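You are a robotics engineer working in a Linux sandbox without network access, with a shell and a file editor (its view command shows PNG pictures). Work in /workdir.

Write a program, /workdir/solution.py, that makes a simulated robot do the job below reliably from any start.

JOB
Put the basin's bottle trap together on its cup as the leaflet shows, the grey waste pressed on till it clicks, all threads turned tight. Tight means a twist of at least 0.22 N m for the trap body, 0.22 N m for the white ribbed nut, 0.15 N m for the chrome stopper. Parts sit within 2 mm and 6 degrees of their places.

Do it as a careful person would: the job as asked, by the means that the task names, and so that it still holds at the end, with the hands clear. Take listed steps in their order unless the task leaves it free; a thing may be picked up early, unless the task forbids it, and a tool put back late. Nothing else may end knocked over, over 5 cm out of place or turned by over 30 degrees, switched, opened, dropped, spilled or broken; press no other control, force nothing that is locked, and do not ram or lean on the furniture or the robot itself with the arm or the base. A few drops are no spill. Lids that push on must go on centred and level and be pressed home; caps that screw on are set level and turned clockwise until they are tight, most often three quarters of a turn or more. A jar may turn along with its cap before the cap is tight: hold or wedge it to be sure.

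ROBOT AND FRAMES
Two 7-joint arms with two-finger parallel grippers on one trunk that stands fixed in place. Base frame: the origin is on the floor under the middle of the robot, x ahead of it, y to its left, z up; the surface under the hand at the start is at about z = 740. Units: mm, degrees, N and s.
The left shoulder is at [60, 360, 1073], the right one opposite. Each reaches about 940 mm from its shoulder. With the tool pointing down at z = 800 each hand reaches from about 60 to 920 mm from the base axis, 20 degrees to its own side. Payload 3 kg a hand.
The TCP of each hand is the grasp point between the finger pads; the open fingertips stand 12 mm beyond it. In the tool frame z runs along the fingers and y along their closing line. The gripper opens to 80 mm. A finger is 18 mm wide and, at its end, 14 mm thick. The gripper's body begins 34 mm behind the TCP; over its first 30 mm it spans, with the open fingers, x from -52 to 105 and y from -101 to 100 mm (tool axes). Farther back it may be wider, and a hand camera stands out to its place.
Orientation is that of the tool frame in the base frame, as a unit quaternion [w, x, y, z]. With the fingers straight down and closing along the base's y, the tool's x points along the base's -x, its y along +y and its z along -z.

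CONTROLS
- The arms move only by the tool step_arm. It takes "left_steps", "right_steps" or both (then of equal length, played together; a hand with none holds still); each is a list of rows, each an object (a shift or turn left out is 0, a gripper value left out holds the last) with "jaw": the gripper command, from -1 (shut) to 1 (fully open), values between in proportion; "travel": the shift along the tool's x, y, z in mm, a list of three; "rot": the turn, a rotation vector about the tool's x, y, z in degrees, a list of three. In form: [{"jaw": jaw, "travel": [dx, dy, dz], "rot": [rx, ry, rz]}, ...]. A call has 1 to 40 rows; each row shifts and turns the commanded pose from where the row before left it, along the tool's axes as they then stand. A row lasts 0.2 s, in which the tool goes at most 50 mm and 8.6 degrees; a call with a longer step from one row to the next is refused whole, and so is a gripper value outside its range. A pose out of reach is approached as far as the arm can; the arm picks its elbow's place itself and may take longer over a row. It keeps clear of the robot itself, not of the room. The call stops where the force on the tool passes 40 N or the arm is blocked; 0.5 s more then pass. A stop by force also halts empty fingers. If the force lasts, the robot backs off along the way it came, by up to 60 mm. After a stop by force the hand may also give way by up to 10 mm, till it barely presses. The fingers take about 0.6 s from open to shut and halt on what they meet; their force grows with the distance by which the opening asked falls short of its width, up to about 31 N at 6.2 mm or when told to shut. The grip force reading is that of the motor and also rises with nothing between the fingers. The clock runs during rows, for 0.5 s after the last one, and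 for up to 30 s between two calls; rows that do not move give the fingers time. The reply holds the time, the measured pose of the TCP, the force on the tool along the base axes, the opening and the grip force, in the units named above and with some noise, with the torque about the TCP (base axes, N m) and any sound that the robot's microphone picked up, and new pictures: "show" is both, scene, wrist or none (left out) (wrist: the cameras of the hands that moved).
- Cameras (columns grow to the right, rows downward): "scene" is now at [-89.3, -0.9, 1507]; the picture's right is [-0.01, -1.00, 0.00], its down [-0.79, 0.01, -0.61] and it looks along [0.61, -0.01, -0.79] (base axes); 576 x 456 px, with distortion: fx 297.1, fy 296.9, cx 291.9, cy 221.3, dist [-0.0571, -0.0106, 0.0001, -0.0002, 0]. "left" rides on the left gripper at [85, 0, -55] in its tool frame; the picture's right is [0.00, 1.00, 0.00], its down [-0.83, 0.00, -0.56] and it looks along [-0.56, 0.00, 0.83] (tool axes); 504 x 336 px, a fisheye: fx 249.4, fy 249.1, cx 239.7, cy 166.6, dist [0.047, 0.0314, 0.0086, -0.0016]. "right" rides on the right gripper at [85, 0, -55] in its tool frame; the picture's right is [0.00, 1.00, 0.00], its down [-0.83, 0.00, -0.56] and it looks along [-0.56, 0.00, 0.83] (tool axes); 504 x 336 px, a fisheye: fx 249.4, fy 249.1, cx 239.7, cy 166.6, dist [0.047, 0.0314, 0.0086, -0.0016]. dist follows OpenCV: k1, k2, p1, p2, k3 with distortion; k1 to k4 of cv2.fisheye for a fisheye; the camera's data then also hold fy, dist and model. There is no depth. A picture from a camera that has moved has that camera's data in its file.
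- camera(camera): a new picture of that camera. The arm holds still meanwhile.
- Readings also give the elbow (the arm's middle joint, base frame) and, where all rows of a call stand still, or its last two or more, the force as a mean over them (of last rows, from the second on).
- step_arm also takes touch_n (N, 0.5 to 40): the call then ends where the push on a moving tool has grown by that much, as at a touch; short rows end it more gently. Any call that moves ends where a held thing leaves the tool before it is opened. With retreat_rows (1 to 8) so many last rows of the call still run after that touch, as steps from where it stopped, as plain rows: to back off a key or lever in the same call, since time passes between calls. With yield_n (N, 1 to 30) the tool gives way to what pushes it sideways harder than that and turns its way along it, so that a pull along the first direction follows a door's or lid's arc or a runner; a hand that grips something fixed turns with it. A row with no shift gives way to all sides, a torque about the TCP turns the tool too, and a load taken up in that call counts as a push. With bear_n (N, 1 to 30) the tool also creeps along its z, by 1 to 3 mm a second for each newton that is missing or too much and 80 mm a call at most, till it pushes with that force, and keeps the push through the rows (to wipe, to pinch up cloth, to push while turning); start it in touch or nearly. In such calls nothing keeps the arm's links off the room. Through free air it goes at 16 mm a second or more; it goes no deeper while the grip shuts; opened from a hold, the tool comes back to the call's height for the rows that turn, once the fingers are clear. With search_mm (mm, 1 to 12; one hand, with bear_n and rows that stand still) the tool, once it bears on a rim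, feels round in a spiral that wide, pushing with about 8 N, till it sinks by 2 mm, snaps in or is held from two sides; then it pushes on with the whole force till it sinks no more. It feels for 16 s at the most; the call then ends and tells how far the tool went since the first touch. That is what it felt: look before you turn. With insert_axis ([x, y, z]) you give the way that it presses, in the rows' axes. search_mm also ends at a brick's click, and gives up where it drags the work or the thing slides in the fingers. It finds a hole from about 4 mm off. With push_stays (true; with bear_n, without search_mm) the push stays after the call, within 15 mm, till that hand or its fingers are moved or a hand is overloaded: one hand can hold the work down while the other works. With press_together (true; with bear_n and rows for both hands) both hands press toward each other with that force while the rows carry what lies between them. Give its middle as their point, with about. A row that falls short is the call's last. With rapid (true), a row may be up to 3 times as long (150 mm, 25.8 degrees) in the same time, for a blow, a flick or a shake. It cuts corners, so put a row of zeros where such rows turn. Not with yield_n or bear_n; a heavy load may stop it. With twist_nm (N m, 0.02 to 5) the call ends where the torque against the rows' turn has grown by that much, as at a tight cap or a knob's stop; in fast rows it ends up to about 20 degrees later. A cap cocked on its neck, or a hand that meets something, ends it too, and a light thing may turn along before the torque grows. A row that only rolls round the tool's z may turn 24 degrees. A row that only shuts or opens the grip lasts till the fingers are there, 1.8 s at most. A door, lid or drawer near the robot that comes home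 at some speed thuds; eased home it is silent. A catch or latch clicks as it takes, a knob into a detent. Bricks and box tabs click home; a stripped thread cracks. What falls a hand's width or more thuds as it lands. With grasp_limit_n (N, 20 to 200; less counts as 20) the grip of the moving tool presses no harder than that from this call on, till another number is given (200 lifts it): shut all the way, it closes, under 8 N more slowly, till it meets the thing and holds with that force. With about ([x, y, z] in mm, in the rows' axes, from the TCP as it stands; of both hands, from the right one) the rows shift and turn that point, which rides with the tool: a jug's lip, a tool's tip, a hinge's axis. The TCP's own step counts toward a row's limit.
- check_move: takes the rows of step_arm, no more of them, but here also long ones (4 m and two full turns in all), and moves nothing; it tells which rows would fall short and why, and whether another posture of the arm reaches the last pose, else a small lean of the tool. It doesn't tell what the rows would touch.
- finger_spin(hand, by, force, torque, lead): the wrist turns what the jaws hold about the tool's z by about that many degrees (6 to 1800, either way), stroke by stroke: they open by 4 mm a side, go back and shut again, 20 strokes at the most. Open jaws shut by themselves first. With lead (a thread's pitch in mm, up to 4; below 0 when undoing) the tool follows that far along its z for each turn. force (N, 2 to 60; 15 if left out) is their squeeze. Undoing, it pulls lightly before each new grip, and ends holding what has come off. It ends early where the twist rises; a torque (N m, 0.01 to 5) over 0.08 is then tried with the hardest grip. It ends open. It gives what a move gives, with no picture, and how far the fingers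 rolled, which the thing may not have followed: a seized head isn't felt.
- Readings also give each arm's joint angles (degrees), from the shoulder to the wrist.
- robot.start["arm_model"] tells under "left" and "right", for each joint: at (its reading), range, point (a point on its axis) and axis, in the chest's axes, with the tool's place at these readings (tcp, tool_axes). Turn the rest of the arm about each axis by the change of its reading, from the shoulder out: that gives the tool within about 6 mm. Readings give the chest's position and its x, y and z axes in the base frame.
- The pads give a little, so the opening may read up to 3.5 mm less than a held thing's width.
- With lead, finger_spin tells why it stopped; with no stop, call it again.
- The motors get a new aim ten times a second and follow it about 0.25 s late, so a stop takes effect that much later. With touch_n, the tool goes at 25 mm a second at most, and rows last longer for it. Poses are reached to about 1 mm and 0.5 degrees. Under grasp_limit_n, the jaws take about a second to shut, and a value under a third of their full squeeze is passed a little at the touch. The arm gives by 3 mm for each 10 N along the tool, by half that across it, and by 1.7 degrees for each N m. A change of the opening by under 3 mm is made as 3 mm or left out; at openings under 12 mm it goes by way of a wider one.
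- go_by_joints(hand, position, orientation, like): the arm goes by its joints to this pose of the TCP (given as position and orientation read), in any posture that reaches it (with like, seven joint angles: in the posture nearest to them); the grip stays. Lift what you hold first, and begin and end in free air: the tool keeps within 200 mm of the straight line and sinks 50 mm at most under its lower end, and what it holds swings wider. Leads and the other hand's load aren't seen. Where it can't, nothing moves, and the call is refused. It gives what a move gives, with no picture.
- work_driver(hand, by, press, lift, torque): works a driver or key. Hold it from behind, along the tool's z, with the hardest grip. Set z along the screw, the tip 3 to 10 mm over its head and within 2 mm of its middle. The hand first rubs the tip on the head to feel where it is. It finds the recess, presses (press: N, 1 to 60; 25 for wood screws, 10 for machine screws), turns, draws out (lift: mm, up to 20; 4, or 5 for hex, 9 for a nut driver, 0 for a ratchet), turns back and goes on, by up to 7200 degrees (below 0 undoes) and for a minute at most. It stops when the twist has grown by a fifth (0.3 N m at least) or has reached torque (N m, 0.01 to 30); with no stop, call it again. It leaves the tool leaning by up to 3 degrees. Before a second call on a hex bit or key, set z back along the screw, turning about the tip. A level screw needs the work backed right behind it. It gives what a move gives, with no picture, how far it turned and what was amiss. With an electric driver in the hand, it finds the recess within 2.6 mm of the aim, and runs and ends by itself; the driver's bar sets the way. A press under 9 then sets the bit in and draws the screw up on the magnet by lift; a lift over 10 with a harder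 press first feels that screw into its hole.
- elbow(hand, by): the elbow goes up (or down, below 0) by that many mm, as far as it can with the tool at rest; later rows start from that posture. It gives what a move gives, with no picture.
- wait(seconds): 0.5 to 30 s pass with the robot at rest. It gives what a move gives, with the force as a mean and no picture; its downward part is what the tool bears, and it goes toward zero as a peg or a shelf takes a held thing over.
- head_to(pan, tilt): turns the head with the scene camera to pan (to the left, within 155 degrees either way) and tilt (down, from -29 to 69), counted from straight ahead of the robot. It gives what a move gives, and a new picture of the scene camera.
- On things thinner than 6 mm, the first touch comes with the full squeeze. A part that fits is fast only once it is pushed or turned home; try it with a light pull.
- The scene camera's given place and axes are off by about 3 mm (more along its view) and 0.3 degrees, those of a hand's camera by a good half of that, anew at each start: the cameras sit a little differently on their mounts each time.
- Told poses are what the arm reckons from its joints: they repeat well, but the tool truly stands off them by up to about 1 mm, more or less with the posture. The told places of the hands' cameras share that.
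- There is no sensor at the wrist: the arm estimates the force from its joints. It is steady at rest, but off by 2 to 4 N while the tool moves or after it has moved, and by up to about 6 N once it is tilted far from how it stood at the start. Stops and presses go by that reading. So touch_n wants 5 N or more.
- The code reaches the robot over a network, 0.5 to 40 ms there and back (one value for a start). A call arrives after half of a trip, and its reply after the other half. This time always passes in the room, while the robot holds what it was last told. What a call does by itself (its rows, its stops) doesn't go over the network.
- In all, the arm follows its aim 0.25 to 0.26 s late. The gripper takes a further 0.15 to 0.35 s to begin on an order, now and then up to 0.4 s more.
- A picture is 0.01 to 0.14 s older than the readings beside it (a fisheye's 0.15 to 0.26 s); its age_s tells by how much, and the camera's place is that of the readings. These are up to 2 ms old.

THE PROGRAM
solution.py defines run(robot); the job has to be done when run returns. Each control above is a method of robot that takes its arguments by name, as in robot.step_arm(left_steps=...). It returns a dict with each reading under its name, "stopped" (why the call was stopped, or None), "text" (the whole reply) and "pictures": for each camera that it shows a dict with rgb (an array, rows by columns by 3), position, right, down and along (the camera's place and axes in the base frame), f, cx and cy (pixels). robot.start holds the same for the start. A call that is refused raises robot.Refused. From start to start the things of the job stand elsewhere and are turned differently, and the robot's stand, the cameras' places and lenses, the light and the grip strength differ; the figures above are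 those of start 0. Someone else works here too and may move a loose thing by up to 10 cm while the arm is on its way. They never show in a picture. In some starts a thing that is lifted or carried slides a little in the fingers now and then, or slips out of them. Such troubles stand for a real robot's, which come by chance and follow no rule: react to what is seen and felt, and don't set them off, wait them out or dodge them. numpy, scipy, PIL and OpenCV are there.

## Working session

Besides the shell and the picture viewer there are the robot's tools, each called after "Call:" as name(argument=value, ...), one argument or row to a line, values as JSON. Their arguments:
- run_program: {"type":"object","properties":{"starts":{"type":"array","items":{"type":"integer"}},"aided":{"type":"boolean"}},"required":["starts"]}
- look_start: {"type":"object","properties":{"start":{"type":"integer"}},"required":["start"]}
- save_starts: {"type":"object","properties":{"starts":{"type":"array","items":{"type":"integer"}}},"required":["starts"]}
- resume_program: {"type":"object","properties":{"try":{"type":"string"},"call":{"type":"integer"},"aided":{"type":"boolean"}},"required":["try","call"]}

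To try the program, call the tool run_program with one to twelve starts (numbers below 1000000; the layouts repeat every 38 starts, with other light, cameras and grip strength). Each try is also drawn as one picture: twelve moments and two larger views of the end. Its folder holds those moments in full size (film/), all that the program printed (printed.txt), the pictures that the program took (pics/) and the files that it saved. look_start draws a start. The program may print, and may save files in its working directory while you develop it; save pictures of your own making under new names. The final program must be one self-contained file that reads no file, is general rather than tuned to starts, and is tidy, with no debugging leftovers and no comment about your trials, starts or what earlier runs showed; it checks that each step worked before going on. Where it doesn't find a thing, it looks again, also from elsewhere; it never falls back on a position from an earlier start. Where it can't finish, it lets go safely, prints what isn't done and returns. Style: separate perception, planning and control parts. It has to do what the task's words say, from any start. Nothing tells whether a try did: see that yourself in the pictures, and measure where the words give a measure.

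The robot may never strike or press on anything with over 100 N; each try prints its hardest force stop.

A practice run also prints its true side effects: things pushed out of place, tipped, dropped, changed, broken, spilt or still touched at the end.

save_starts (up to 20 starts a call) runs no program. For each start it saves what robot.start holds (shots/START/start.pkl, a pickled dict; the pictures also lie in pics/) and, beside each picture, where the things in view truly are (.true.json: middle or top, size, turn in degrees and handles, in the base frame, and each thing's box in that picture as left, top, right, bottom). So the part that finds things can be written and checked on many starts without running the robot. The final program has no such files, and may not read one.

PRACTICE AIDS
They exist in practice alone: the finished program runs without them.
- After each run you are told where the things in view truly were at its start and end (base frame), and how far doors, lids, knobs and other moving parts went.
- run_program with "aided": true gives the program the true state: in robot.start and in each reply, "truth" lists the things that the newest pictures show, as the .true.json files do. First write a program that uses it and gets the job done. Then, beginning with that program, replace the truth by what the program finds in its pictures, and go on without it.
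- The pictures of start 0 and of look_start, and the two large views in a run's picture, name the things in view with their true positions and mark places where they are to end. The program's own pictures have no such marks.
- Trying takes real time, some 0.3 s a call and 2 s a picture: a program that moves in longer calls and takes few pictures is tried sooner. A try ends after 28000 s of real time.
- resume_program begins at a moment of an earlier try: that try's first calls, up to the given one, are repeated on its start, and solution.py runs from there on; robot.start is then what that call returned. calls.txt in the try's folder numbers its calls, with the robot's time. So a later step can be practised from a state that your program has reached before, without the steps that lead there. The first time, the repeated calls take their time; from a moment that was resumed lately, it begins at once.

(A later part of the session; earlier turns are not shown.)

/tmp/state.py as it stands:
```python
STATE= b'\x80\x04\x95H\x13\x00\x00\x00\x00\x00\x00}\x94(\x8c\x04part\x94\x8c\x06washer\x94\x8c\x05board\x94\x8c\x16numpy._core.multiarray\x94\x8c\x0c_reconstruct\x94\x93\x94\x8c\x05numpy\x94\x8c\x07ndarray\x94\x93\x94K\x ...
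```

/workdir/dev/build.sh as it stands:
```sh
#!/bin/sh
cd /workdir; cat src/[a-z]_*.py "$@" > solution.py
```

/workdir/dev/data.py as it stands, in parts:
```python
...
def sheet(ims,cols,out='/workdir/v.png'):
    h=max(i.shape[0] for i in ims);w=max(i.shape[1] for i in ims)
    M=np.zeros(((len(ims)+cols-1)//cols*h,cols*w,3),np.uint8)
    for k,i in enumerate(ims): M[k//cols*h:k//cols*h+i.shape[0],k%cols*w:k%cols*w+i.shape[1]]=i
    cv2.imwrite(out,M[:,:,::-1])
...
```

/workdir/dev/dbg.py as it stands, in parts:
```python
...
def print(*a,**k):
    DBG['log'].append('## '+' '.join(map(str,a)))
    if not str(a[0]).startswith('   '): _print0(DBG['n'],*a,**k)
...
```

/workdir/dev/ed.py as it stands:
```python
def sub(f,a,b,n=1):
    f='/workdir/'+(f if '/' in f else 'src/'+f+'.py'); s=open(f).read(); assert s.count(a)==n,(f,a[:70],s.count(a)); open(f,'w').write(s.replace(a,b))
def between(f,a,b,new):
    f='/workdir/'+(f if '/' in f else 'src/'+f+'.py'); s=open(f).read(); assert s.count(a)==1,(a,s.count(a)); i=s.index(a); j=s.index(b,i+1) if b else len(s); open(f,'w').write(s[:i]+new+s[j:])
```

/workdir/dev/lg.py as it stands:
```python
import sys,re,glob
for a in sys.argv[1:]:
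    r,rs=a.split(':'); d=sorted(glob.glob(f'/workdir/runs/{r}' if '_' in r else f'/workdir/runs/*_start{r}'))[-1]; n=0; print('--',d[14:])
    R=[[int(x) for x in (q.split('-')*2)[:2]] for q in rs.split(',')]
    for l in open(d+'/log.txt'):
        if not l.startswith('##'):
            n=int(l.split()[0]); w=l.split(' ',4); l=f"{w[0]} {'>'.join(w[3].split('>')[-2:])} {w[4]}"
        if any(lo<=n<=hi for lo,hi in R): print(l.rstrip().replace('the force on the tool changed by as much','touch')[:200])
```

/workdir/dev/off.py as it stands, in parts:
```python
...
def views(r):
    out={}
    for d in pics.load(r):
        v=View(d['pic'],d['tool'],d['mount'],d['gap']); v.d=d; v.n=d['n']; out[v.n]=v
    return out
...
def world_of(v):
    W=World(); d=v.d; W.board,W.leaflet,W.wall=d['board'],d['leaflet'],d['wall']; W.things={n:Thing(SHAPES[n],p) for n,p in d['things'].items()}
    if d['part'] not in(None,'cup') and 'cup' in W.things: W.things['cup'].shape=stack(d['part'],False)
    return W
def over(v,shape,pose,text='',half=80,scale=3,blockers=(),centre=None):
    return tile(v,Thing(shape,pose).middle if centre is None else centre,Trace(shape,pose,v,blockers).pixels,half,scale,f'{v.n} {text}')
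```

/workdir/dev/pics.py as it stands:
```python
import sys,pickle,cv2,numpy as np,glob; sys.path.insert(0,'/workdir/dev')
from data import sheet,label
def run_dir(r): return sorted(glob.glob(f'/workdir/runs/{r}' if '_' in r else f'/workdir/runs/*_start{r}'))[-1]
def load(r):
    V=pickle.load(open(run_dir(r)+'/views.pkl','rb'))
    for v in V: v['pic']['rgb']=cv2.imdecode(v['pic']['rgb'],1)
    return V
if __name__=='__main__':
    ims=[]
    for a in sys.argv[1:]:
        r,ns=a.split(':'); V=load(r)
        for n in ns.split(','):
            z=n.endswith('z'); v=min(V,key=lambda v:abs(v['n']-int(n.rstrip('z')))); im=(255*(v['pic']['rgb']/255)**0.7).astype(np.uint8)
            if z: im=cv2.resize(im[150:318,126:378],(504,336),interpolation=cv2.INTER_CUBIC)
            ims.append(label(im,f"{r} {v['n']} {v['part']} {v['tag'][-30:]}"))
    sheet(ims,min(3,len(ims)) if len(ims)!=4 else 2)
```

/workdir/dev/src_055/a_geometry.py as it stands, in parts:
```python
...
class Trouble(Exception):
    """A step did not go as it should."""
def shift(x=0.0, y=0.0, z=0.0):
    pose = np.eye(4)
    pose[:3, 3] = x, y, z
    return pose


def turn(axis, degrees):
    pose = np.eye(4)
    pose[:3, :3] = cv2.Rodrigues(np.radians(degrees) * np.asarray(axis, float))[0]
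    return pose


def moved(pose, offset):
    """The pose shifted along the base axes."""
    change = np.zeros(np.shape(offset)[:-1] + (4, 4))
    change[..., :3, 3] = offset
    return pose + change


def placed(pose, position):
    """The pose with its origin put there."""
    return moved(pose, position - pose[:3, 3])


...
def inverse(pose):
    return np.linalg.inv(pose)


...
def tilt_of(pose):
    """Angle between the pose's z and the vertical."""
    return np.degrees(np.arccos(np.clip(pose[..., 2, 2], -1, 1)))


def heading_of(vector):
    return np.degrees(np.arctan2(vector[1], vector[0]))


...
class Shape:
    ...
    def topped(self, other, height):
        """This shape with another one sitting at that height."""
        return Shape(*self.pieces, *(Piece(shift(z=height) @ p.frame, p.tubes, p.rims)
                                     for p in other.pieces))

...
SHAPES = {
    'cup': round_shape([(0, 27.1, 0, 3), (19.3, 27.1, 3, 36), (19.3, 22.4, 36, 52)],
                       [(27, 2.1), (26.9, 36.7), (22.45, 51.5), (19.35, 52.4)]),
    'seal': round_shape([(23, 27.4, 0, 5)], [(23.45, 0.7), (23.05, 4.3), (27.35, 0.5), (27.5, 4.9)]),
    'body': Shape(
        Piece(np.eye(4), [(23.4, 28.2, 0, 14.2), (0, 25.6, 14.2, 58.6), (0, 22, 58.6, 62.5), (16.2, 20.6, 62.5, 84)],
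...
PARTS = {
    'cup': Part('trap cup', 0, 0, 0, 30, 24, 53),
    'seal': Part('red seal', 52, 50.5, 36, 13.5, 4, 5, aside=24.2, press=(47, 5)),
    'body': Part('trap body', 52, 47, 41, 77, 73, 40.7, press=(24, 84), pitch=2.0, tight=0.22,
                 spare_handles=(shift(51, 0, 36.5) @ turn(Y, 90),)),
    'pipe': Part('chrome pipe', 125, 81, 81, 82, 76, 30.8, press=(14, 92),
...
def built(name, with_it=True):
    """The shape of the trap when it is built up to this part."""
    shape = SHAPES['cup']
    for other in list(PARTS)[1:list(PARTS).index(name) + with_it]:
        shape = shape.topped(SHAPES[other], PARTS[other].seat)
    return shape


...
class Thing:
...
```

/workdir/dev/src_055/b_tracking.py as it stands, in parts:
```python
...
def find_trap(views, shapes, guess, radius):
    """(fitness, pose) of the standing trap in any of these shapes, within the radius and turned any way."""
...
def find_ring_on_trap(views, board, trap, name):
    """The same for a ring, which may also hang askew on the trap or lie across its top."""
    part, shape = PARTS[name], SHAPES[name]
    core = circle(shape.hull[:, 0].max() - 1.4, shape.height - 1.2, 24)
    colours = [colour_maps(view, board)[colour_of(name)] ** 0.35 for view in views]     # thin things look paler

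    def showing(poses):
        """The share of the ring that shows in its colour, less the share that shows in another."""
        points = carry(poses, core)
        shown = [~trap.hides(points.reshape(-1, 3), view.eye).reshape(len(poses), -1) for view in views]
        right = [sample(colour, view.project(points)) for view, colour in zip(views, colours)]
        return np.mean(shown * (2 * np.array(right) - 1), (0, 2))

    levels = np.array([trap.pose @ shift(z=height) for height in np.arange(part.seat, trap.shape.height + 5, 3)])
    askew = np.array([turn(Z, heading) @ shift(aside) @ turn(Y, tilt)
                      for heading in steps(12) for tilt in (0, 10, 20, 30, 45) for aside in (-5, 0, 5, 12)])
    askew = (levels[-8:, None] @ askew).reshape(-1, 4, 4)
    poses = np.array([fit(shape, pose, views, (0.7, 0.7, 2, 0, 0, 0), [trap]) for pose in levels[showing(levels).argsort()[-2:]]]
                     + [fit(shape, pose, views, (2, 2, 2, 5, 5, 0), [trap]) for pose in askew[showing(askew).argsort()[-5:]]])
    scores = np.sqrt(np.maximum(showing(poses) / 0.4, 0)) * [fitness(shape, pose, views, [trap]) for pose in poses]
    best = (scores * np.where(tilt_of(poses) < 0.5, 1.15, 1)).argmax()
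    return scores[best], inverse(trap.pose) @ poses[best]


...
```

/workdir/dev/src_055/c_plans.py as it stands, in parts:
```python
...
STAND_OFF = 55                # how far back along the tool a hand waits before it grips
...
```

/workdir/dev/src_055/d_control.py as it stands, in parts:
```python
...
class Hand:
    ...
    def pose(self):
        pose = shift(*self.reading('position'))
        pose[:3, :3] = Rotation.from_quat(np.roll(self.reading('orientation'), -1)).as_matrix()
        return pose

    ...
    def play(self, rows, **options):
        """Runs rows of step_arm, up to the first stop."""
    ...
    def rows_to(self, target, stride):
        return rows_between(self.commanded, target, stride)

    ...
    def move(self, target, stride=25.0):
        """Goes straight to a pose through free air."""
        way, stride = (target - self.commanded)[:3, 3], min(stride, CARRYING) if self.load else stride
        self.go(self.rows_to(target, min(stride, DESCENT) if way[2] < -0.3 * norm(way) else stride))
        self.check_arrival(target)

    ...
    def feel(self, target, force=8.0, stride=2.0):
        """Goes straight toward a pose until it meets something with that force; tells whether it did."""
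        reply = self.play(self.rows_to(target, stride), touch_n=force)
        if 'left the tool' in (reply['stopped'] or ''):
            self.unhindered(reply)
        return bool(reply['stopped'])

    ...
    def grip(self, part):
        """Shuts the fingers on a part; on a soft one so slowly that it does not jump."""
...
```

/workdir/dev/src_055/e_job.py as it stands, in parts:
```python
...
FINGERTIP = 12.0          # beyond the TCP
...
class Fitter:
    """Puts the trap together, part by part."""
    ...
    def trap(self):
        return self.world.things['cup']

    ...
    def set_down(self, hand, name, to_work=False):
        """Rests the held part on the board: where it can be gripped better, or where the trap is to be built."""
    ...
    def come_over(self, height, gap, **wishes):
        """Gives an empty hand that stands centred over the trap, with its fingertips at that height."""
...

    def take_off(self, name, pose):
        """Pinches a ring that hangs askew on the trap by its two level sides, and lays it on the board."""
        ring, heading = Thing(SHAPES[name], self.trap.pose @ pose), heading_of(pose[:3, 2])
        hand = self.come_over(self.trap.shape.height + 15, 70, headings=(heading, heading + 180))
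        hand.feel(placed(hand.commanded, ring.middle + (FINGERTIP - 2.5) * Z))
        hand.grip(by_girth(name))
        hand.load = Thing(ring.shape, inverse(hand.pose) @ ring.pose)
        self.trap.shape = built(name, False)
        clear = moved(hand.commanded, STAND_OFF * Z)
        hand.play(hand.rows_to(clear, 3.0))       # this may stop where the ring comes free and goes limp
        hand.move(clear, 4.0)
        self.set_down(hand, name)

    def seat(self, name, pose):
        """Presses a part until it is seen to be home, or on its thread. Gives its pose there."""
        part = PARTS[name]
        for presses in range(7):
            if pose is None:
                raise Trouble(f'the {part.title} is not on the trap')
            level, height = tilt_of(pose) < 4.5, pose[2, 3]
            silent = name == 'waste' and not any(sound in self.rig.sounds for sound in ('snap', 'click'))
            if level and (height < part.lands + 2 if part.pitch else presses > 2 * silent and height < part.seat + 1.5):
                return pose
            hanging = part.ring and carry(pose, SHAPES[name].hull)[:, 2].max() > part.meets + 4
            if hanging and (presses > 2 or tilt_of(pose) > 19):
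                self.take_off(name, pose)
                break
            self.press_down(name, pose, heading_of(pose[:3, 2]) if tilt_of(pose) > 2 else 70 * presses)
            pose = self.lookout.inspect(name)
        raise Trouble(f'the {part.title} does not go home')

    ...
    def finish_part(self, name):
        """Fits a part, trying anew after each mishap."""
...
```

```bash
cd /workdir && cat dev/dbg.py; cat dev/lq.sh; cat dev/resume.sh; ls runs | tail -14; ls dev
```

```text
# ---- development harness ----
import pickle, sys, time, traceback
np.set_printoptions(suppress=True,linewidth=200)
SHORT={'trap cup':'cup','red seal':'seal','trap body':'body','chrome pipe':'pipe','blue washer':'washer','white ribbed nut':'nut','grey waste':'waste','black gasket':'gasket','chrome strainer':'strainer','chrome stopper':'stopper','trap parts board':'board','trap leaflet':'leaflet'}
DBG=dict(n=0,log=[],views=[],truth={},states={},part=None,fitter=None)
def _chain():
    f=sys._getframe(2); out=[]
    while f and f.f_code.co_name!='run':
        if f.f_code.co_name not in('play','go','work','fit_part','_fit_part','_look','_call','finish_part'): out.append(f.f_code.co_name)
        f=f.f_back
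    return '>'.join(out[::-1])
_call0=Rig.call
def _call(self,control,**kw):
    DBG['n']+=1
    try: r=_call0(self,control,**kw)
    except Refusal as e: note('REFUSED',str(e)[:200]); raise
    side=kw.get('hand') or ('left' if 'left_steps' in kw else 'right')
    for t in r.get('truth') or []: DBG['truth'][SHORT.get(t['name'],t['name'])]=t
    tr=''
    if r.get('pictures'):
        for n in dict.fromkeys((DBG['part'],'cup')):
            t=DBG['truth'].get(n)
            if t: tr+=f" |{n} {[int(v) for v in t['centre'][:2]]} z{[int(v) for v in t['foot_top_z']]} t{t['tilt']:.0f} y{t['yaw']:.0f}"
    R=self.readings
    DBG['log'].append(f"{DBG['n']} {R['time']:.0f}s {DBG['part']} {_chain()} {side[0]} {R[side+'_position']} F{R[side+'_ft_force']} Tz{R[side+'_ft_torque'][2]} g{R[side+'_finger_gap']}/{R[side+'_grip_force']:.0f} q{R[side+'_joint angles'][3]:.0f}/{R[side+'_joint angles'][6]:.0f}"
        .replace(', ',' ')+(f" STOP {r['stopped'].split(': ',1)[-1][:40]}" if r.get('stopped') else '')+(f" HEARD {r['heard']}" if r.get('heard') else '')+tr)
    return r
Rig.call=_call
_look0=Hand.look
def _look(self,*a,**k):
    v=_look0(self,*a,**k); pic=dict(self.rig.readings['pictures'][self.side]); pic['rgb']=cv2.imencode('.png',pic['rgb'])[1]
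    W=self.rig.world
    DBG['views'].append(dict(n=DBG['n'],part=DBG['part'],tag=_chain(),pic=pic,side=self.side,tool=self.pose,mount=self.mount,gap=self.gap,truth=dict(DBG['truth']),
        things={n:t.pose.copy() for n,t in W.things.items()},load=self.load and self.load.pose.copy(),board=W.board,leaflet=W.leaflet,wall=W.wall))
    return v
Hand.look=_look
_print0=print
def print(*a,**k):
    DBG['log'].append('## '+' '.join(map(str,a)))
    if not str(a[0]).startswith('   '): _print0(DBG['n'],*a,**k)
def note(*a): DBG['log'].append('## '+' '.join(map(str,a)))
def _snap(rig):
    W=rig.world
    return dict(n=DBG['n'],part=DBG['part'],board=W.board,leaflet=W.leaflet,wall=W.wall,rails=[r.pose for r in W.rails],things={n:t.pose.copy() for n,t in W.things.items()},
        trap_height=W.things['cup'].shape.height if 'cup' in W.things else 0,idle=W.idle_arm,
        hands=[dict(pose=h.pose,joints=h.joints,gap=h.gap,load=h.load and h.load.pose,parked=h.parked,pinch=h.gripped is not None and h.gripped is not PARTS.get(DBG['part'])) for h in rig.hands],
        start={k:v for k,v in DBG['start'].items() if k in('arm_model','chest position','chest axes')})
DBG['troubles']=[]
def _trouble(self,*a):
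    Exception.__init__(self,*a)
    if DBG['fitter']: DBG['troubles'].append({**_snap(DBG['fitter'].rig),'text':a[0],'chain':_chain()})
Trouble.__init__=_trouble
def _wrap(name,show):
    f=globals()[name]
    def g(*a,**k):
        r=f(*a,**k); note(name,show(r,*a)); return r
    globals()[name]=g
_wrap('find_load',lambda r,v,n,l,*_:f"d{(r.pose-l.pose)[:3,3].round(1)} at{r.pose[:3,3].round(1)} lean {lean_of(r.pose):.1f} fit {fitness(r.shape,v.tool@r.pose,[v]):.2f}")
_wrap('find_top',lambda r,v,t,*_:f"{r[0]:.2f} at{r[1][:2,3].round(1)} d{(r[1]-t.pose)[:2,3].round(1)}")
_wrap('find_trap',lambda r,v,sh,g,*_:f"{r[0]:.2f} at{r[1][:2,3].round(1)} d{(r[1]-g)[:2,3].round(1)} yaw {heading_of(r[1][:3,0]):.0f}")
_wrap('plan_detour',lambda r,*_: r and f"n{len(r[0])} top {r[0][:,2,3].max():.0f}")
_wrap('study_part',lambda r,*_: r[1] and f"{r[0]:.2f} at{r[1].middle.round(1)} tilt {tilt_of(r[1].pose):.0f}")
_fit_part0=Fitter.fit_part
def _fit_part(self,name,*a,**k):
    DBG['part']=name; DBG['fitter']=self; W=self.world
    DBG['states'][DBG['n']]=dict(part=name,board=W.board,leaflet=W.leaflet,wall=W.wall,rails=[r.pose for r in W.rails],things={n:t.pose.copy() for n,t in W.things.items()},
        done=list(self.done),hands=[(h.mount,h.parked,h.parked_bulk) for h in self.rig.hands],
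        start={k:v for k,v in DBG['start'].items() if k in('arm_model','chest position','chest axes')})
    note('BEGIN',name,'cpu %.0f'%time.process_time())
    return _fit_part0(self,name,*a,**k)
Fitter.fit_part=_fit_part
_run0=run
def run(robot):
    DBG['start']=dict(robot.start)
    try:
        if 'STATE' in globals(): _resume(robot)
        _run0(robot)
    except Exception: _print0(traceback.format_exc()[-900:])
    finally:
        open('log.txt','w').write('\n'.join(DBG['log'])+'\n'); pickle.dump(DBG['views'],open('views.pkl','wb')); pickle.dump(DBG['states'],open('states.pkl','wb')); pickle.dump(DBG['troubles'],open('troubles.pkl','wb'))
        _print0('calls',DBG['n'],'pictures',len(DBG['views']),'cpu %.0f'%time.process_time())
def _resume(robot):
    S=pickle.loads(STATE); DBG['n']=S['n']; DBG['start'].update(S['start']); robot.start.update(S['start'])
    robot.start['pictures']={'left':None,'right':None}; globals()['find_mount']=lambda p:None
    init=Fitter.__init__
    def _init(self,rig):
        init(self,rig); W=self.world
        W.board,W.leaflet,W.wall=S['board'],S['leaflet'],S['wall']; W.rails=[Thing(RAILS,p) for p in S['rails']]
        W.things={n:Thing(SHAPES[n],p) for n,p in S['things'].items()}; self.done=S['done']
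        if S['part']!='cup': self.trap.shape=built(S['part'],False)
        for h,(m,p,b) in zip(rig.hands,S['hands']): h.mount,h.parked,h.parked_bulk=m,p,b
    Fitter.__init__=_init; Lookout.read_room=lambda self:None
    skip=list(S['done']); S['done'].clear(); fp=Fitter.fit_part
    Fitter.fit_part=lambda self,name,*a,**k: None if name in skip else fp(self,name,*a,**k)
#!/bin/sh
# compact log: lq.sh START:a-b
python /workdir/dev/lg.py "$@" | grep -v "take_posture\|swing>move\|set_gap\|align>move\|BEGIN" | sed 's/ Tz[^ ]*//; s/ q[0-9]*\/[-0-9]*//; s/z\[750, 802\] t0 y[-0-9]*//; s/  */ /g; s/While fitting the//; s/the held thing left the tool; the comman/LEFT/' | cut -c1-150
#!/bin/sh
# usage: resume.sh runs/NNN_startS CALL [extra.py]   (state = latest BEGIN at or before CALL)
cd /workdir; python - "$1" "$2" > /tmp/state.py <<'P'
import pickle,sys
A=pickle.load(open(sys.argv[1]+'/states.pkl','rb')); n=int(sys.argv[2]); S=A[max(k for k in A if k<=n)]; S['n']=n; print('\nSTATE=',repr(pickle.dumps(S)))
print({k:v['part'] for k,v in A.items()},file=sys.stderr)
P
sh dev/build.sh dev/dbg.py /tmp/state.py $3
054_start56
054_start58
055_start40
055_start47
055_start49
055_start54
055_start57
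055_start60
055_start62
055_start69
055_start70
055_start73
055_start74
055_start76
build.sh
cal0.py
cal1.py
cal2.py
crop.py
data.py
dbg.py
drops.py
e1.py
e10.py
e11.py
e12.py
e13.py
e14.py
e15.py
e16.py
e17.py
e18.py
e19.py
e2.py
e20.py
e21.py
e22.py
e23.py
e24.py
e25.py
e3.py
e4.py
e5.py
e6.py
e7.py
e8.py
e9.py
ed.py
kin0.py
layouts.py
lg.py
lib0.py
lib1.py
lq.sh
measure.py
mont.py
names.py
off.py
pics.py
ref
resume.sh
sm.py
src_045
src_048
src_050
src_051
src_053
src_054
src_055
study.py
survey.py
t_bare.py
t_btw.py
t_btw2.py
t_btw3.py
t_inspect.py
t_load.py
t_pick.py
t_rep.py
t_sim.py
t_sto.py
t_study.py
t_top.py
vis0.py
x0.py
x1.py
x2.py
x_drop.py
```

```bash
cd /workdir && sh dev/lq.sh 54:70-130 | head -70
```

```text
-- 055_start54
70 look_at>look r [617.4 93.9 851.9] F[-1.5 -0.8 -0.8] g80.0/0 |seal [602, 125] z[750, 755] t0 y-101 |cup [671, -6] 
72 look_at>look r [606.8 128.0 851.7] F[0.5 -0.9 -1.3] g80.0/0 |seal [602, 125] z[750, 755] t0 y-101 |cup [671, -6] 
## study_part 0.77 at[601.3 126. 752.5] tilt 0
76 pick>look r [592.1 148.6 818.2] F[-0.5 -0.2 0.3] g15.5/0 |seal [602, 125] z[750, 755] t0 y-101 |cup [671, -6] 
77 pick>move r [591.8 148.0 798.8] F[-0.3 0.0 0.1] g15.5/0
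78 pick>feel r [592.2 148.2 763.5] F[-1.0 -1.4 -1.0] g15.5/0
80 pick>look r [592.2 148.4 820.0] F[-1.9 0.4 -1.7] g4.8/17 |seal [602, 124] z[806, 811] t0 y-102 |cup [671, -6] 
## find_load d[ 0.2 -0.5 -0. ] at[ 0. -24.7 13.5] lean 0.0 fit 0.76
81 travel>convey r [601.1 131.9 820.3] F[0.0 -0.5 -0.4] g4.8/18
82 travel>convey r [612.9 110.0 820.9] F[-1.3 1.4 1.0] g4.8/17
83 travel>convey r [625.3 88.3 819.8] F[-2.8 -0.7 -0.2] g4.8/17
84 travel>convey r [639.2 66.0 839.8] F[-1.4 0.0 0.6] g4.8/17
85 travel>convey r [654.2 43.1 840.3] F[-2.2 -0.3 0.5] g4.8/17
86 convey>move r [654.2 43.0 833.6] F[-0.8 -0.4 0.8] g4.8/17
87 take_aim>look r [654.1 42.9 833.6] F[-0.7 -0.4 0.7] g4.8/17 |seal [679, 38] z[820, 825] t0 y-42 |cup [671, -6] 
## find_load d[-0.1 -0. -0. ] at[ -0. -24.7 13.5] lean 0.0 fit 0.71
## find_top 0.67 at[671.4 -5. ] d[-0.5 0.3]
88 take_aim>move r [647.9 -1.8 833.6] F[0.0 -0.1 -0.4] g4.8/17
90 bring_over>align r [647.7 -1.5 818.1] F[-1.2 0.3 0.3] g4.8/17
92 bring_over>align r [646.5 -2.3 817.8] F[-0.3 0.5 0.0] g4.8/17
94 bring_over>align r [646.8 -1.7 818.3] F[0.5 0.2 -0.9] g4.8/17
96 bring_over>align r [644.0 2.8 827.0] F[0.4 0.4 -1.3] g0.0/0 STOP LEFT
##  red seal: the right hand was stopped: stopped in row 1 (right hand): LEFTded pose is now the measured one.
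98 free_hand>feel r [644.2 2.7 881.8] F[-1.2 -1.4 -1.3] g16.0/0
100 look_at>look r [670.4 -9.2 879.6] F[-1.6 -0.4 0.2] g16.0/0 |seal [669, 0] z[781, 818] t27 y-40 |cup [671, -6] 
102 look_at>look r [676.0 -5.7 879.2] F[-1.0 -0.1 0.3] g16.0/0 |seal [669, 0] z[781, 818] t27 y-40 |cup [671, -6] 
## find_trap 0.63 at[671.3 -5.3] d[-0.1 -0.3] yaw 90
## inspect seal 0.96 [ 5.1 2.3 11.1] 27.1
107 come_over>align r [671.1 -5.3 829.3] F[-1.3 0.1 -0.3] g70.0/0
## aligned 0 [-0.16 -0.04] [0. 0.]
108 take_off>feel r [668.1 0.6 809.8] F[-1.5 -0.1 0.3] g70.0/0
109 take_off>grip r [668.0 0.6 809.9] F[-1.5 0.0 0.3] g53.2/28
110 seat>take_off r [668.1 0.7 828.3] F[-1.1 -0.5 0.1] g40.5/0 STOP LEFT
111 take_off>move r [668.6 0.5 863.3] F[-1.5 0.7 -0.6] g40.5/0
112 travel>convey r [672.3 -19.3 857.2] F[-1.6 0.1 -0.9] g40.5/0
113 travel>convey r [676.7 -43.8 857.1] F[-1.2 -0.8 0.2] g40.5/0
114 travel>convey r [680.4 -67.8 857.8] F[0.2 0.6 0.1] g40.5/0
115 travel>convey r [684.9 -93.2 816.9] F[-1.8 0.7 0.3] g40.5/0
116 travel>convey r [689.0 -118.0 816.5] F[-1.9 -0.2 -0.9] g40.5/0
117 convey>move r [689.1 -118.1 816.5] F[-1.8 -0.1 -0.9] g40.5/0
118 rise>move r [688.6 -117.4 781.1] F[-1.8 -0.1 0.5] g40.5/0
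119 press>feel r [689.2 -118.3 765.1] F[-2.3 -0.6 0.9] g40.5/0 STOP touch
121 take_off>set_down r [699.0 -141.3 814.0] F[-1.8 0.7 -0.8] g68.5/0
##  red seal: the red seal does not go home.
122 free_hand>feel r [709.1 -164.8 862.8] F[-1.1 -0.3 -0.9] g68.5/0
129 look_at>look l [677.0 -92.8 854.2] F[-0.9 0.9 1.9] g80.0/0 |seal [664, 16] z[749, 818] t76 y-12 |cup [671, -6] 
```

```bash
cd /workdir && grep -l "take_off" runs/0[45]*/log.txt | while read f; do echo $f; grep -B3 "take_off>come_over" $f | grep "## *inspect" | head -3; grep "take_off" $f | grep -v "come_over\|set_down" | sed 's/ Tz[^ ]*//; s/ q[0-9]*\/[-0-9]*//' | cut -c1-160 | head -6; done
```

```text
runs/045_start19/log.txt
##    inspect seal 0.45 [-2.  -1.   7.8] 33.7
195 368s seal seat>take_off>feel l [555.6 -118.5 805.2] F[0.2 -1.4 -0.1] g70.0/0 q-8
196 370s seal seat>take_off>set_gap l [555.7 -118.4 805.2] F[0.1 -1.4 0.0] g54.1/33 q-8
197 371s seal seat>take_off>rise>move l [555.8 -118.4 823.0] F[0.3 -0.6 -1.1] g44.5/1 q-8 STOP the held thing left the tool; the comman
runs/055_start54/log.txt
##    inspect seal 0.96 [ 5.1  2.3 11.1] 27.1
108 204s seal seat>take_off>feel r [668.1 0.6 809.8] F[-1.5 -0.1 0.3] g70.0/0
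109 206s seal seat>take_off>grip r [668.0 0.6 809.9] F[-1.5 0.0 0.3] g53.2/28
110 208s seal seat>take_off r [668.1 0.7 828.3] F[-1.1 -0.5 0.1] g40.5/0 STOP the held thing left the tool; the comman
111 210s seal seat>take_off>move r [668.6 0.5 863.3] F[-1.5 0.7 -0.6] g40.5/0
```

```bash
cd /workdir && cat dev/lg.py; cat dev/x_drop.py; grep -l "take_off" runs/*/log.txt; sed -n '/^193 /,/^215 /p' runs/045_start19/log.txt | sed 's/ Tz[^ ]*//; s/ q[0-9]*\/[-0-9]*//' | cut -c1-170
```

```text
import sys,re,glob
for a in sys.argv[1:]:
    r,rs=a.split(':'); d=sorted(glob.glob(f'/workdir/runs/{r}' if '_' in r else f'/workdir/runs/*_start{r}'))[-1]; n=0; print('--',d[14:])
    R=[[int(x) for x in (q.split('-')*2)[:2]] for q in rs.split(',')]
    for l in open(d+'/log.txt'):
        if not l.startswith('##'):
            n=int(l.split()[0]); w=l.split(' ',4); l=f"{w[0]} {'>'.join(w[3].split('>')[-2:])} {w[4]}"
        if any(lo<=n<=hi for lo,hi in R): print(l.rstrip().replace('the force on the tool changed by as much','touch')[:200])


def _flip(F,name):
    hand=F.fetch(name); part=PARTS[name]; S=SHAPES[name]; flip=shift(z=S.height)@turn(Y,180)
    hand.load.pose=hand.load.pose@flip; PARTS[name]=replace(by_foot(name),grip=S.height+4.5); F.check_load=lambda *a:None
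    try: hand=F.hand_over(hand,name)
    finally:
        PARTS[name]=part; del F.check_load
        for h in F.rig.hands:
            if h.load: h.load.pose=h.load.pose@flip
    F.set_down(hand,name)
def _drop(F,name,h):
    hand=F.fetch(name); W=F.world
    plan=plan_set_down(W,hand,name,*plan_spare_spots(W,hand))
    hand.travel(moved(plan.tool,55*Z),plan.joints); hand.rise(h-55)
    W.things[name]=Thing(hand.load.shape,plan.tool@hand.load.pose)
    hand.play([{'travel':[-10,0,0]}]*2+[{'travel':[10,0,0],'jaw':min((hand.gap+(20 if PARTS[name].soft else 5))/40-1,1)}]+[{'travel':[10,0,0]}]*3); hand.play([{}]*3); hand.let_go()
    print('   DROPPED',name,h)
def _work(F):
    F.lookout.read_room(); F.finish_part('cup'); F.done.append('cup')
    jobs=[(n,f,a) for n in('stopper','strainer','nut') for f,a in((_flip,()),(_drop,(200,)),(_drop,(120,)),(lambda F,n:F.set_down(F.fetch(n),n),()))]
    for name,f,a in jobs:
        DBG['part']=name
        for k in range(3):
            try:
                if k: F.free_hands(name)
                f(F,name,*a); break
            except Trouble as e: print('While',name,f.__name__,e)
        else: F.free_hands(name)
Fitter.work=_work
runs/045_start19/log.txt
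runs/055_start54/log.txt
193 363s seal seat>take_off>come_over>align>move l [560.4 -117.7 838.9] F[0.2 -1.8 0.0] g70.0/0 q-8
194 365s seal seat>take_off>come_over>align l [556.5 -121.9 829.5] F[-0.2 -1.3 0.5] g70.0/0 q-8
##    aligned 0 [0.   0.16] [0. 0.]
195 368s seal seat>take_off>feel l [555.6 -118.5 805.2] F[0.2 -1.4 -0.1] g70.0/0 q-8
196 370s seal seat>take_off>set_gap l [555.7 -118.4 805.2] F[0.1 -1.4 0.0] g54.1/33 q-8
197 371s seal seat>take_off>rise>move l [555.8 -118.4 823.0] F[0.3 -0.6 -1.1] g44.5/1 q-8 STOP the held thing left the tool; the comman
## While fitting the red seal: the left hand was stopped: stopped in row 5 (left hand): the held thing left the tool; the commanded pose is now the measured one.
```

```bash
cd /workdir && cat dev/off.py; cat dev/t_inspect.py; cat dev/ed.py; cat src/b_search.py | sed -n 100,249p
```

```text
import sys,os,time; sys.path.insert(0,'/workdir/dev'); os.chdir('/workdir')
import glob
exec(''.join(open(f).read() for f in sorted(glob.glob('src/[a-z]_*.py'))))
from data import sheet,label,tile
import pics
np.set_printoptions(suppress=True,linewidth=200,precision=2)
def views(r):
    out={}
    for d in pics.load(r):
        v=View(d['pic'],d['tool'],d['mount'],d['gap']); v.d=d; v.n=d['n']; out[v.n]=v
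    return out
def stack(upto,incl=True):
    s=SHAPES['cup']; N=list(PARTS)
    for n in N[1:N.index(upto)+incl]: s=s.topped(SHAPES[n],PARTS[n].seat)
    return s
def world_of(v):
    W=World(); d=v.d; W.board,W.leaflet,W.wall=d['board'],d['leaflet'],d['wall']; W.things={n:Thing(SHAPES[n],p) for n,p in d['things'].items()}
    if d['part'] not in(None,'cup') and 'cup' in W.things: W.things['cup'].shape=stack(d['part'],False)
    return W
def over(v,shape,pose,text='',half=80,scale=3,blockers=(),centre=None):
    return tile(v,Thing(shape,pose).middle if centre is None else centre,Trace(shape,pose,v,blockers).pixels,half,scale,f'{v.n} {text}')
exec(open('dev/off.py').read())
N=list(PARTS)
def on(L,W,n,P):
    T=Thing(built(n,False),P); return find_ring_on_trap(L,W.board,T,n) if PARTS[n].ring else find_on_trap(L,T,n)
for r in sys.argv[1:]:
    V=views(r); L=[v for v in V.values() if 'locate_trap' in v.d['tag']]; out=[]; last=None
    for a,b in zip(L[::2],L[1::2]):
        n=b.d['part']; W=world_of(b); t0=time.time(); below=built(n,False)
        s0,P=find_trap([a,b],[below,below.topped(SHAPES[n],PARTS[n].lands),built(n)],W.things['cup'].pose,14)
        s,p=on([a,b],W,n,P); t=b.d['truth'].get(n,{}); dt=time.time()-t0
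        nx=N[min(N.index(n)+1,9)]; s2,p2=on([a,b],W,nx,P); tz=np.mean(t.get("foot_top_z",0))-750-SHAPES[n].height/2-PARTS[n].seat
        out.append((f'\n  {n} {dt:.1f}s: ' if n!=last else '')+f'{b.n} {s0*100:.0f}/{s*100:.0f}/{s2*100:.0f} z{p[2,3]-PARTS[n].seat:.1f}({tz:.0f}) t{tilt_of(p):.0f}({t.get("tilt")});'); last=n
    print(r[4:],*out)
def sub(f,a,b,n=1):
    f='/workdir/'+(f if '/' in f else 'src/'+f+'.py'); s=open(f).read(); assert s.count(a)==n,(f,a[:70],s.count(a)); open(f,'w').write(s.replace(a,b))
def between(f,a,b,new):
    f='/workdir/'+(f if '/' in f else 'src/'+f+'.py'); s=open(f).read(); assert s.count(a)==1,(a,s.count(a)); i=s.index(a); j=s.index(b,i+1) if b else len(s); open(f,'w').write(s[:i]+new+s[j:])
            points, cues, worths = grid + level * Z, 0, 0
            for view, maps in self.colours.items():
                pixels = view.project(points)
                worth = view_worth(view, points, pixels)
                cues += worth * np.array([*edge_maps(sample(view.smooth, pixels)), *(sample(m, pixels) for m in maps)])
                worths += worth
            self.plans.append(cues / np.maximum(worths, 0.02))

    def gather(self, points, cues, weights):
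        """For each spot: the weighted mean of the cues at these offsets from it."""
        rows, columns = self.spots.shape[:2]
        total = np.zeros((rows, columns), np.float32)
        cells = np.round(points / self.CELL).astype(int) + [self.BORDER, self.BORDER, 0]
        for (row, column, level), cue, weight in zip(cells, cues, weights / weights.sum()):
            cv2.scaleAdd(self.plans[level][cue, row:row + rows, column:column + columns], weight, total, total)
        return total

    def match(self, name, pose):
        """For each spot: how well the part, seen from above in this pose, fits there."""
        shape, eye = SHAPES[name], carry(inverse(pose), 300 * Z[None])[0]
        points, ways = shape.outline(eye)
        ways = ways @ pose[1::-1, :3].T
        skin = shape.skin[~shape.hides(shape.skin, eye)]
        edges = self.gather(carry(pose, points), direction_of(ways), balanced(ways))
        colour = self.gather(carry(pose, skin), [DIRECTIONS + colour_of(name)] * len(skin), np.ones(len(skin)))
        return edges * (0.25 + colour)

    def likely_poses(self, name, rests, free, count=16):
        """The best few placings of the part in any of the `rests`, with no more than two of a kind at one spot."""
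        past, found = self.world.past_board(self.spots), []
        floors = {TABLE_Z: past > -15, BOARD_Z: past < 30}
        if name in ON_RAILS:
            floors[RAIL_Z] = past < 0
        for rest in rests:
            on_edge = abs(tilt_of(rest) - EDGE_TILT) < 1
            for floor, allowed in ({TABLE_Z: abs(past) < 25} if on_edge else floors).items():
                pose = moved(rest, (floor - TABLE_Z) * Z)
                score = self.match(name, pose) * (allowed & free)
                for _ in range(5):
                    row, column = np.unravel_index(score.argmax(), score.shape)
                    found.append((score[row, column], self.spots[row, column], pose))
                    cv2.circle(score, (column, row), 12, 0, -1)
        kept = []
        for _, spot, pose in sorted(found, key=lambda entry: -entry[0]):
            rivals = [other for place, other in kept if norm(place - spot) < 30 and abs(tilt_of(pose) - tilt_of(other)) < 1]
            if len(rivals) < 2 and all(norm(pose - other).max() > 0.7 for other in rivals):
                kept.append((spot, pose))
            if len(kept) == count:
                break
        return [moved(self.frame, spot - self.frame[:3, 3]) @ pose for spot, pose in kept]


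def fitness(shape, pose, views, blockers=()):
    """0 to 1: the share of the shape's outline that lies on clear edges in the views."""
    found, seen = 0.0, 0.0
    for trace in traces(shape, pose, views, blockers):
        offsets, clear = trace.nearest_edges(2)
        share = trace.lengths.sum() / trace.whole_length
        found += share * np.average(clear * np.exp(-(offsets / 1.2) ** 2),
                                    weights=balanced(trace.normals * trace.lengths[:, None]))
        seen += share
    return found / max(seen, 0.4)


def colour_match(name, pose, views, colours, blockers=()):
    """0 to 1: how well the views show the part's colour where it should be."""
    matches = [[0.5]]
    for view in views:
        skin = carry(pose, SHAPES[name].skin)
        for thing in (Thing(SHAPES[name], pose), *blockers):
            skin = skin[~thing.hides(skin, view.eye)]
        pixels = view.project(skin)
        if view.shows(pixels).any():
            matches.append(sample(colours[view][colour_of(name)], pixels[None, view.shows(pixels)])[0])
    return min(np.concatenate(matches).mean() / (0.35 if name in MIRRORS else 1), 1)


def settle(name, pose, views, world):
    """Fits a part that rests on the table, the board or its rails: its fitness and its pose."""
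    shape = SHAPES[name]
    free = fit(shape, leap(shape, pose, views, LOOSE), views, LOOSE)
    middle, hull = Thing(shape, free).middle, carry(free, shape.hull)
    sunk = (world.floor_at(hull) - hull[:, 2]).max()
    straddles = np.ptp(world.floor_at(hull)) > 0
    belief = 0.95 if straddles and abs(sunk) < 4 else 0.7
    tilt = min(REST_TILTS[name], key=lambda rest: abs(rest - tilt_of(free)))
    side = np.cross(Z, free[:3, 2])
    resting = spun(free, side / (norm(side) + 1e-12), tilt - tilt_of(free), middle)
    lowest = carry(resting, shape.hull)[:, 2].min()
    floor = world.floor_at(middle)
    if name in ON_RAILS and lowest > (BOARD_Z + RAIL_Z) / 2:
        floor = RAIL_Z
    resting = fit(shape, moved(resting, (floor - lowest) * Z), views, (3, 3, 0, 0, 0, 6))
    return max((belief * fitness(shape, free, views), free), (fitness(shape, resting, views), resting),
               key=lambda fit: fit[0])


def sightings(name, poses, views, world, colours):
    """(score, Thing) for each of the rough poses, once fitted to the views that show it best."""
    found = []
    for pose in poses:
        middle = Thing(SHAPES[name], pose).middle
        worth = {view: view_worth(view, middle, view.project(middle)) for view in views}
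        best = [view for view in sorted(views, key=worth.get)[-3:] if worth[view] > 0.02]
        if best:
            score, pose = settle(name, pose, best, world)
            found.append((score * (0.4 + 0.6 * colour_match(name, pose, best, colours)), Thing(SHAPES[name], pose)))
    return found


def overlap(first, second):
    """Whether two things take up the same ground."""
    plans = [cv2.convexHull(carry(thing.pose, thing.shape.hull)[:, :2].astype(np.float32))
             for thing in (first, second)]
    return cv2.intersectConvexConvex(*plans)[0] > 0.3 * min(map(cv2.contourArea, plans))


def find_parts(views, world, names, frame, half, ruled_out=(), poses_of=usual_poses):
    """{name: (score, Thing)}: the set of sightings in an area, but for some places, that explains the views best."""
    survey = Survey(views, world, frame, half)
    free = world.things_distance(survey.spots + 15 * Z, but=names) > 8
    for place in ruled_out:
        free &= norm((survey.spots - place)[..., :2]) > 25
    others = [thing for name, thing in world.things.items() if name not in names]
    sets = [(0.0, {})]
    for name in names:
        poses = survey.likely_poses(name, poses_of(name), free)
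        options = [(score, thing) for score, thing in sightings(name, poses, views, world, survey.colours)
                   if not any(overlap(thing, other) for other in others)]
        sets += [(total + score * thing.shape.reach, {**found, name: (score, thing)})
                 for total, found in sets for score, thing in options
                 if not any(norm(thing.middle - other.middle) < 90 and overlap(thing, other) for _, other in found.values())]
        sets = sorted(sets, key=lambda entry: -entry[0])[:60]
    return sets[0][1]


def study_part(views, world, name, near, half=36):
    """(score, Thing) for one part in close views, whichever way it lies."""
    shape, options = SHAPES[name], [(0.0, None)]
    colours = {view: colour_maps(view, world.board) for view in views}
    for poses_of in (usual_poses, all_poses) if views else ():
        if found := find_parts(views, world, [name], placed(world.board, near), (half, half), (), poses_of).get(name):
            poses = [moved(rest, found[1].middle - Thing(shape, rest).middle) for rest in usual_poses(name)]
            poses += [moved(found[1].pose, offset) for offset in circle(10, 0, 8)]
            poses = [leap(shape, pose, views, LOOSE) for pose in poses]
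            poses.sort(key=lambda pose: -fitness(shape, pose, views))
            options += [found] + sightings(name, poses[:6], views, world, colours)
        if any(score > SURE for score, _ in options):
            break
    return max(options, key=lambda option: option[0])
```

```bash
cd /workdir && export OMP_NUM_THREADS=1 OPENBLAS_NUM_THREADS=1 PYTHONPATH=dev && python - <<'P'
from ed import sub, between
sub('b_tracking',"""    askew = np.array([turn(Z, heading) @ shift(aside) @ turn(Y, tilt)
                      for heading in steps(12) for tilt in (0, 10, 20, 30, 45) for aside in (-5, 0, 5, 12)])
""","""    askew = np.array([turn(Z, heading) @ shift(aside + core[0, 0] * (1 - np.cos(np.radians(tilt)))) @ turn(Y, tilt)
                      for tilt in (0, 10, 20, 30, 45, 60, 75) for heading in steps(12 if tilt < 50 else 24)
                      for aside in (-5, 0, 5, 12)])
""")
between('e_job',"    def take_off(self","    def seat(self",'''    def take_off(self, name, pose):
        """Takes a ring that hangs askew on the trap by its highest part, a soft one by its sides, and lays it down."""
        part, heading, ring = PARTS[name], heading_of(pose[:3, 2]), Thing(SHAPES[name], self.trap.pose @ pose)
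        downhill = (self.trap.pose @ turn(Z, heading))[:3, 0]
        crest = ring.middle + part.aside * np.cross(ring.pose[:3, 2], np.cross(Z, downhill))
        headings = heading + np.array([0, 180] if part.soft else [-90, 90])
        hand = self.come_over(self.trap.shape.height + 15, part.opening, headings=headings)
        hand.move(placed(hand.commanded, [*crest[:2], hand.commanded[2, 3]]), 6.0)
        hand.feel(placed(hand.commanded, crest + (FINGERTIP - 3.5) * Z))
        hand.grip(part)
        level = placed(self.trap.pose, hand.pose[:3, 3] + part.aside * downhill - part.grip * Z)
        hand.load = Thing(ring.shape, inverse(hand.pose) @ level)
        clear = moved(hand.commanded, STAND_OFF * Z)
        hand.play(hand.rows_to(clear, 3.0))       # this may stop where the ring comes free and goes limp
        hand.move(clear, 4.0)
        if not hand.holding:
            raise Trouble(f'the {part.title} slipped out of the fingers')
        self.set_down(hand, name)

''')
P
cat > /tmp/t1.py <<'P'
exec(open('dev/off.py').read())
V=views('055_start54'); L=[v for v in V.values() if 'locate_trap' in v.d['tag'] and v.d['part']=='seal']
T=[]
for a,b in list(zip(L[::2],L[1::2]))[:5]:
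    W=world_of(b); n='seal'; below=built(n,False); t0=time.time()
    s0,P=find_trap([a,b],[below,below.topped(SHAPES[n],PARTS[n].lands),built(n)],W.things['cup'].pose,14)
    t1=time.time(); s,p=find_ring_on_trap([a,b],W.board,Thing(below,P),n)
    print(a.n,b.n,round(s0,2),round(s,2),Thing(SHAPES[n],P@p).middle,tilt_of(p),b.d['truth']['seal']['centre'],time.time()-t1)
    T+=[over(v,SHAPES[n],P@p,half=70,scale=2) for v in(a,b)]
sheet(T[:8],'v.png',4) if 0 else None
P
python /tmp/t1.py; grep -n "def sheet" -A8 dev/data.py
```

```text
8:def sheet(ims,cols,out='/workdir/v.png'):
9-    h=max(i.shape[0] for i in ims);w=max(i.shape[1] for i in ims)
10-    M=np.zeros(((len(ims)+cols-1)//cols*h,cols*w,3),np.uint8)
11-    for k,i in enumerate(ims): M[k//cols*h:k//cols*h+i.shape[0],k%cols*w:k%cols*w+i.shape[1]]=i
12-    cv2.imwrite(out,M[:,:,::-1])
13-def label(im,t,c=(255,255,0)):
14-    im=np.ascontiguousarray(im); cv2.putText(im,t,(3,12),0,0.42,c,1); return im
15-def views_of(s,G,tags=None):
16-    D=survey(s); mounts={d['side']:G['find_mount'](d['pic']) for d in D[:2]}Traceback (most recent call last):
  File "/tmp/t1.py", line 1, in <module>
    exec(open('dev/off.py').read())
    ~~~~^^^^^^^^^^^^^^^^^^^^^^^^^^^
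  File "<string>", line 3, in <module>
  File "<string>", line 13, in <module>
ModuleNotFoundError: No module named 'cv2'
```

```bash
cd /workdir && export OMP_NUM_THREADS=1 OPENBLAS_NUM_THREADS=1 && sed -i '$d' /tmp/t1.py && echo "sheet(T[:8],4)" >> /tmp/t1.py && python /tmp/t1.py
```

```text
100 102 0.63 0.97 [668.48   0.92 799.32] 27.18784776570935 [669.0, 0.0, 799.0] 0.1857297420501709
183 185 0.59 0.91 [664.05  16.11 784.42] 76.80700509575271 [664.0, 16.0, 783.0] 0.1634993553161621
228 230 0.63 0.98 [664.44  16.43 783.69] 76.44731164113904 [664.0, 16.0, 783.0] 0.16817021369934082
268 270 0.66 0.98 [664.47  15.99 783.41] 76.59807074492628 [664.0, 16.0, 783.0] 0.17727875709533691
308 310 0.63 0.64 [666.01  17.11 785.8 ] 73.41971024460065 [664.0, 16.0, 783.0] 0.16090178489685059
```

View /workdir/v.png

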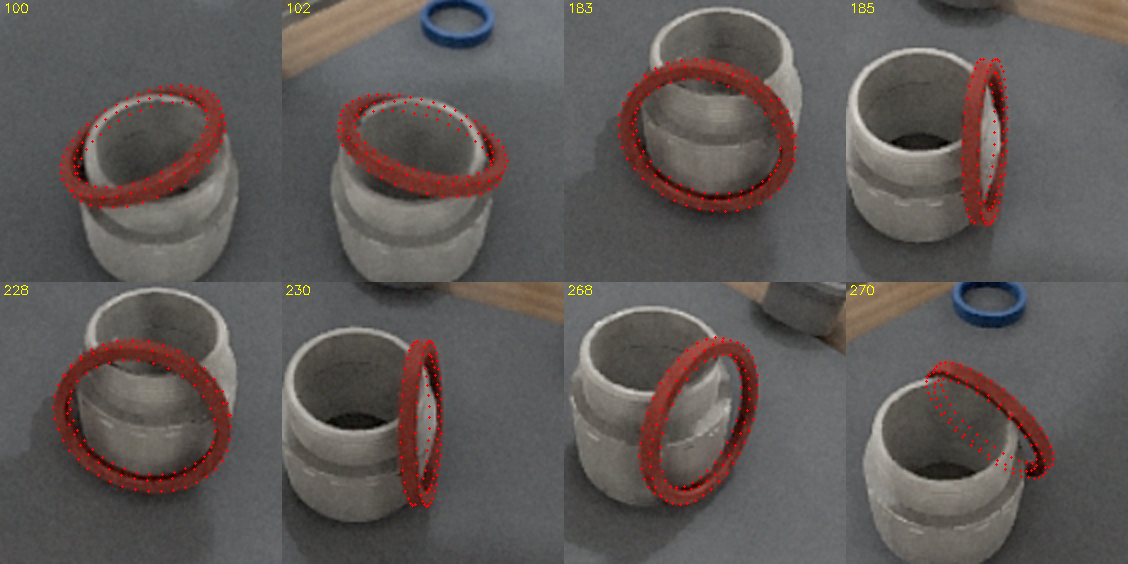

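```bash
cd /workdir && cat > dev/x_only.py <<'P'

def _work(F):
    F.finish_part(pickle.loads(STATE)['part'])
Fitter.work=_work
Fitter.withdraw=lambda F:None
P
sh dev/resume.sh runs/055_start54 98 dev/x_only.py; head -5 runs/055_start54/calls.txt | cut -c1-150; sed -n '96,100p' runs/055_start54/calls.txt | cut -c1-120
```

```text
1 2.2 s go_by_joints
2 3.9 s go_by_joints
3 5.1 s head_to
4 8.1 s go_by_joints
5 8.8 s step_arm
96 183.6 s step_arm
97 184.8 s step_arm
98 187.5 s step_arm
99 188.7 s go_by_joints
100 189.4 s step_arm
{22: 'cup', 48: 'seal', 64: 'seal', 98: 'seal', 122: 'seal', 178: 'seal', 223: 'seal', 266: 'seal', 306: 'seal', 346: 'seal', 385: 'seal', 429: 'seal', 467: 'seal'}
```

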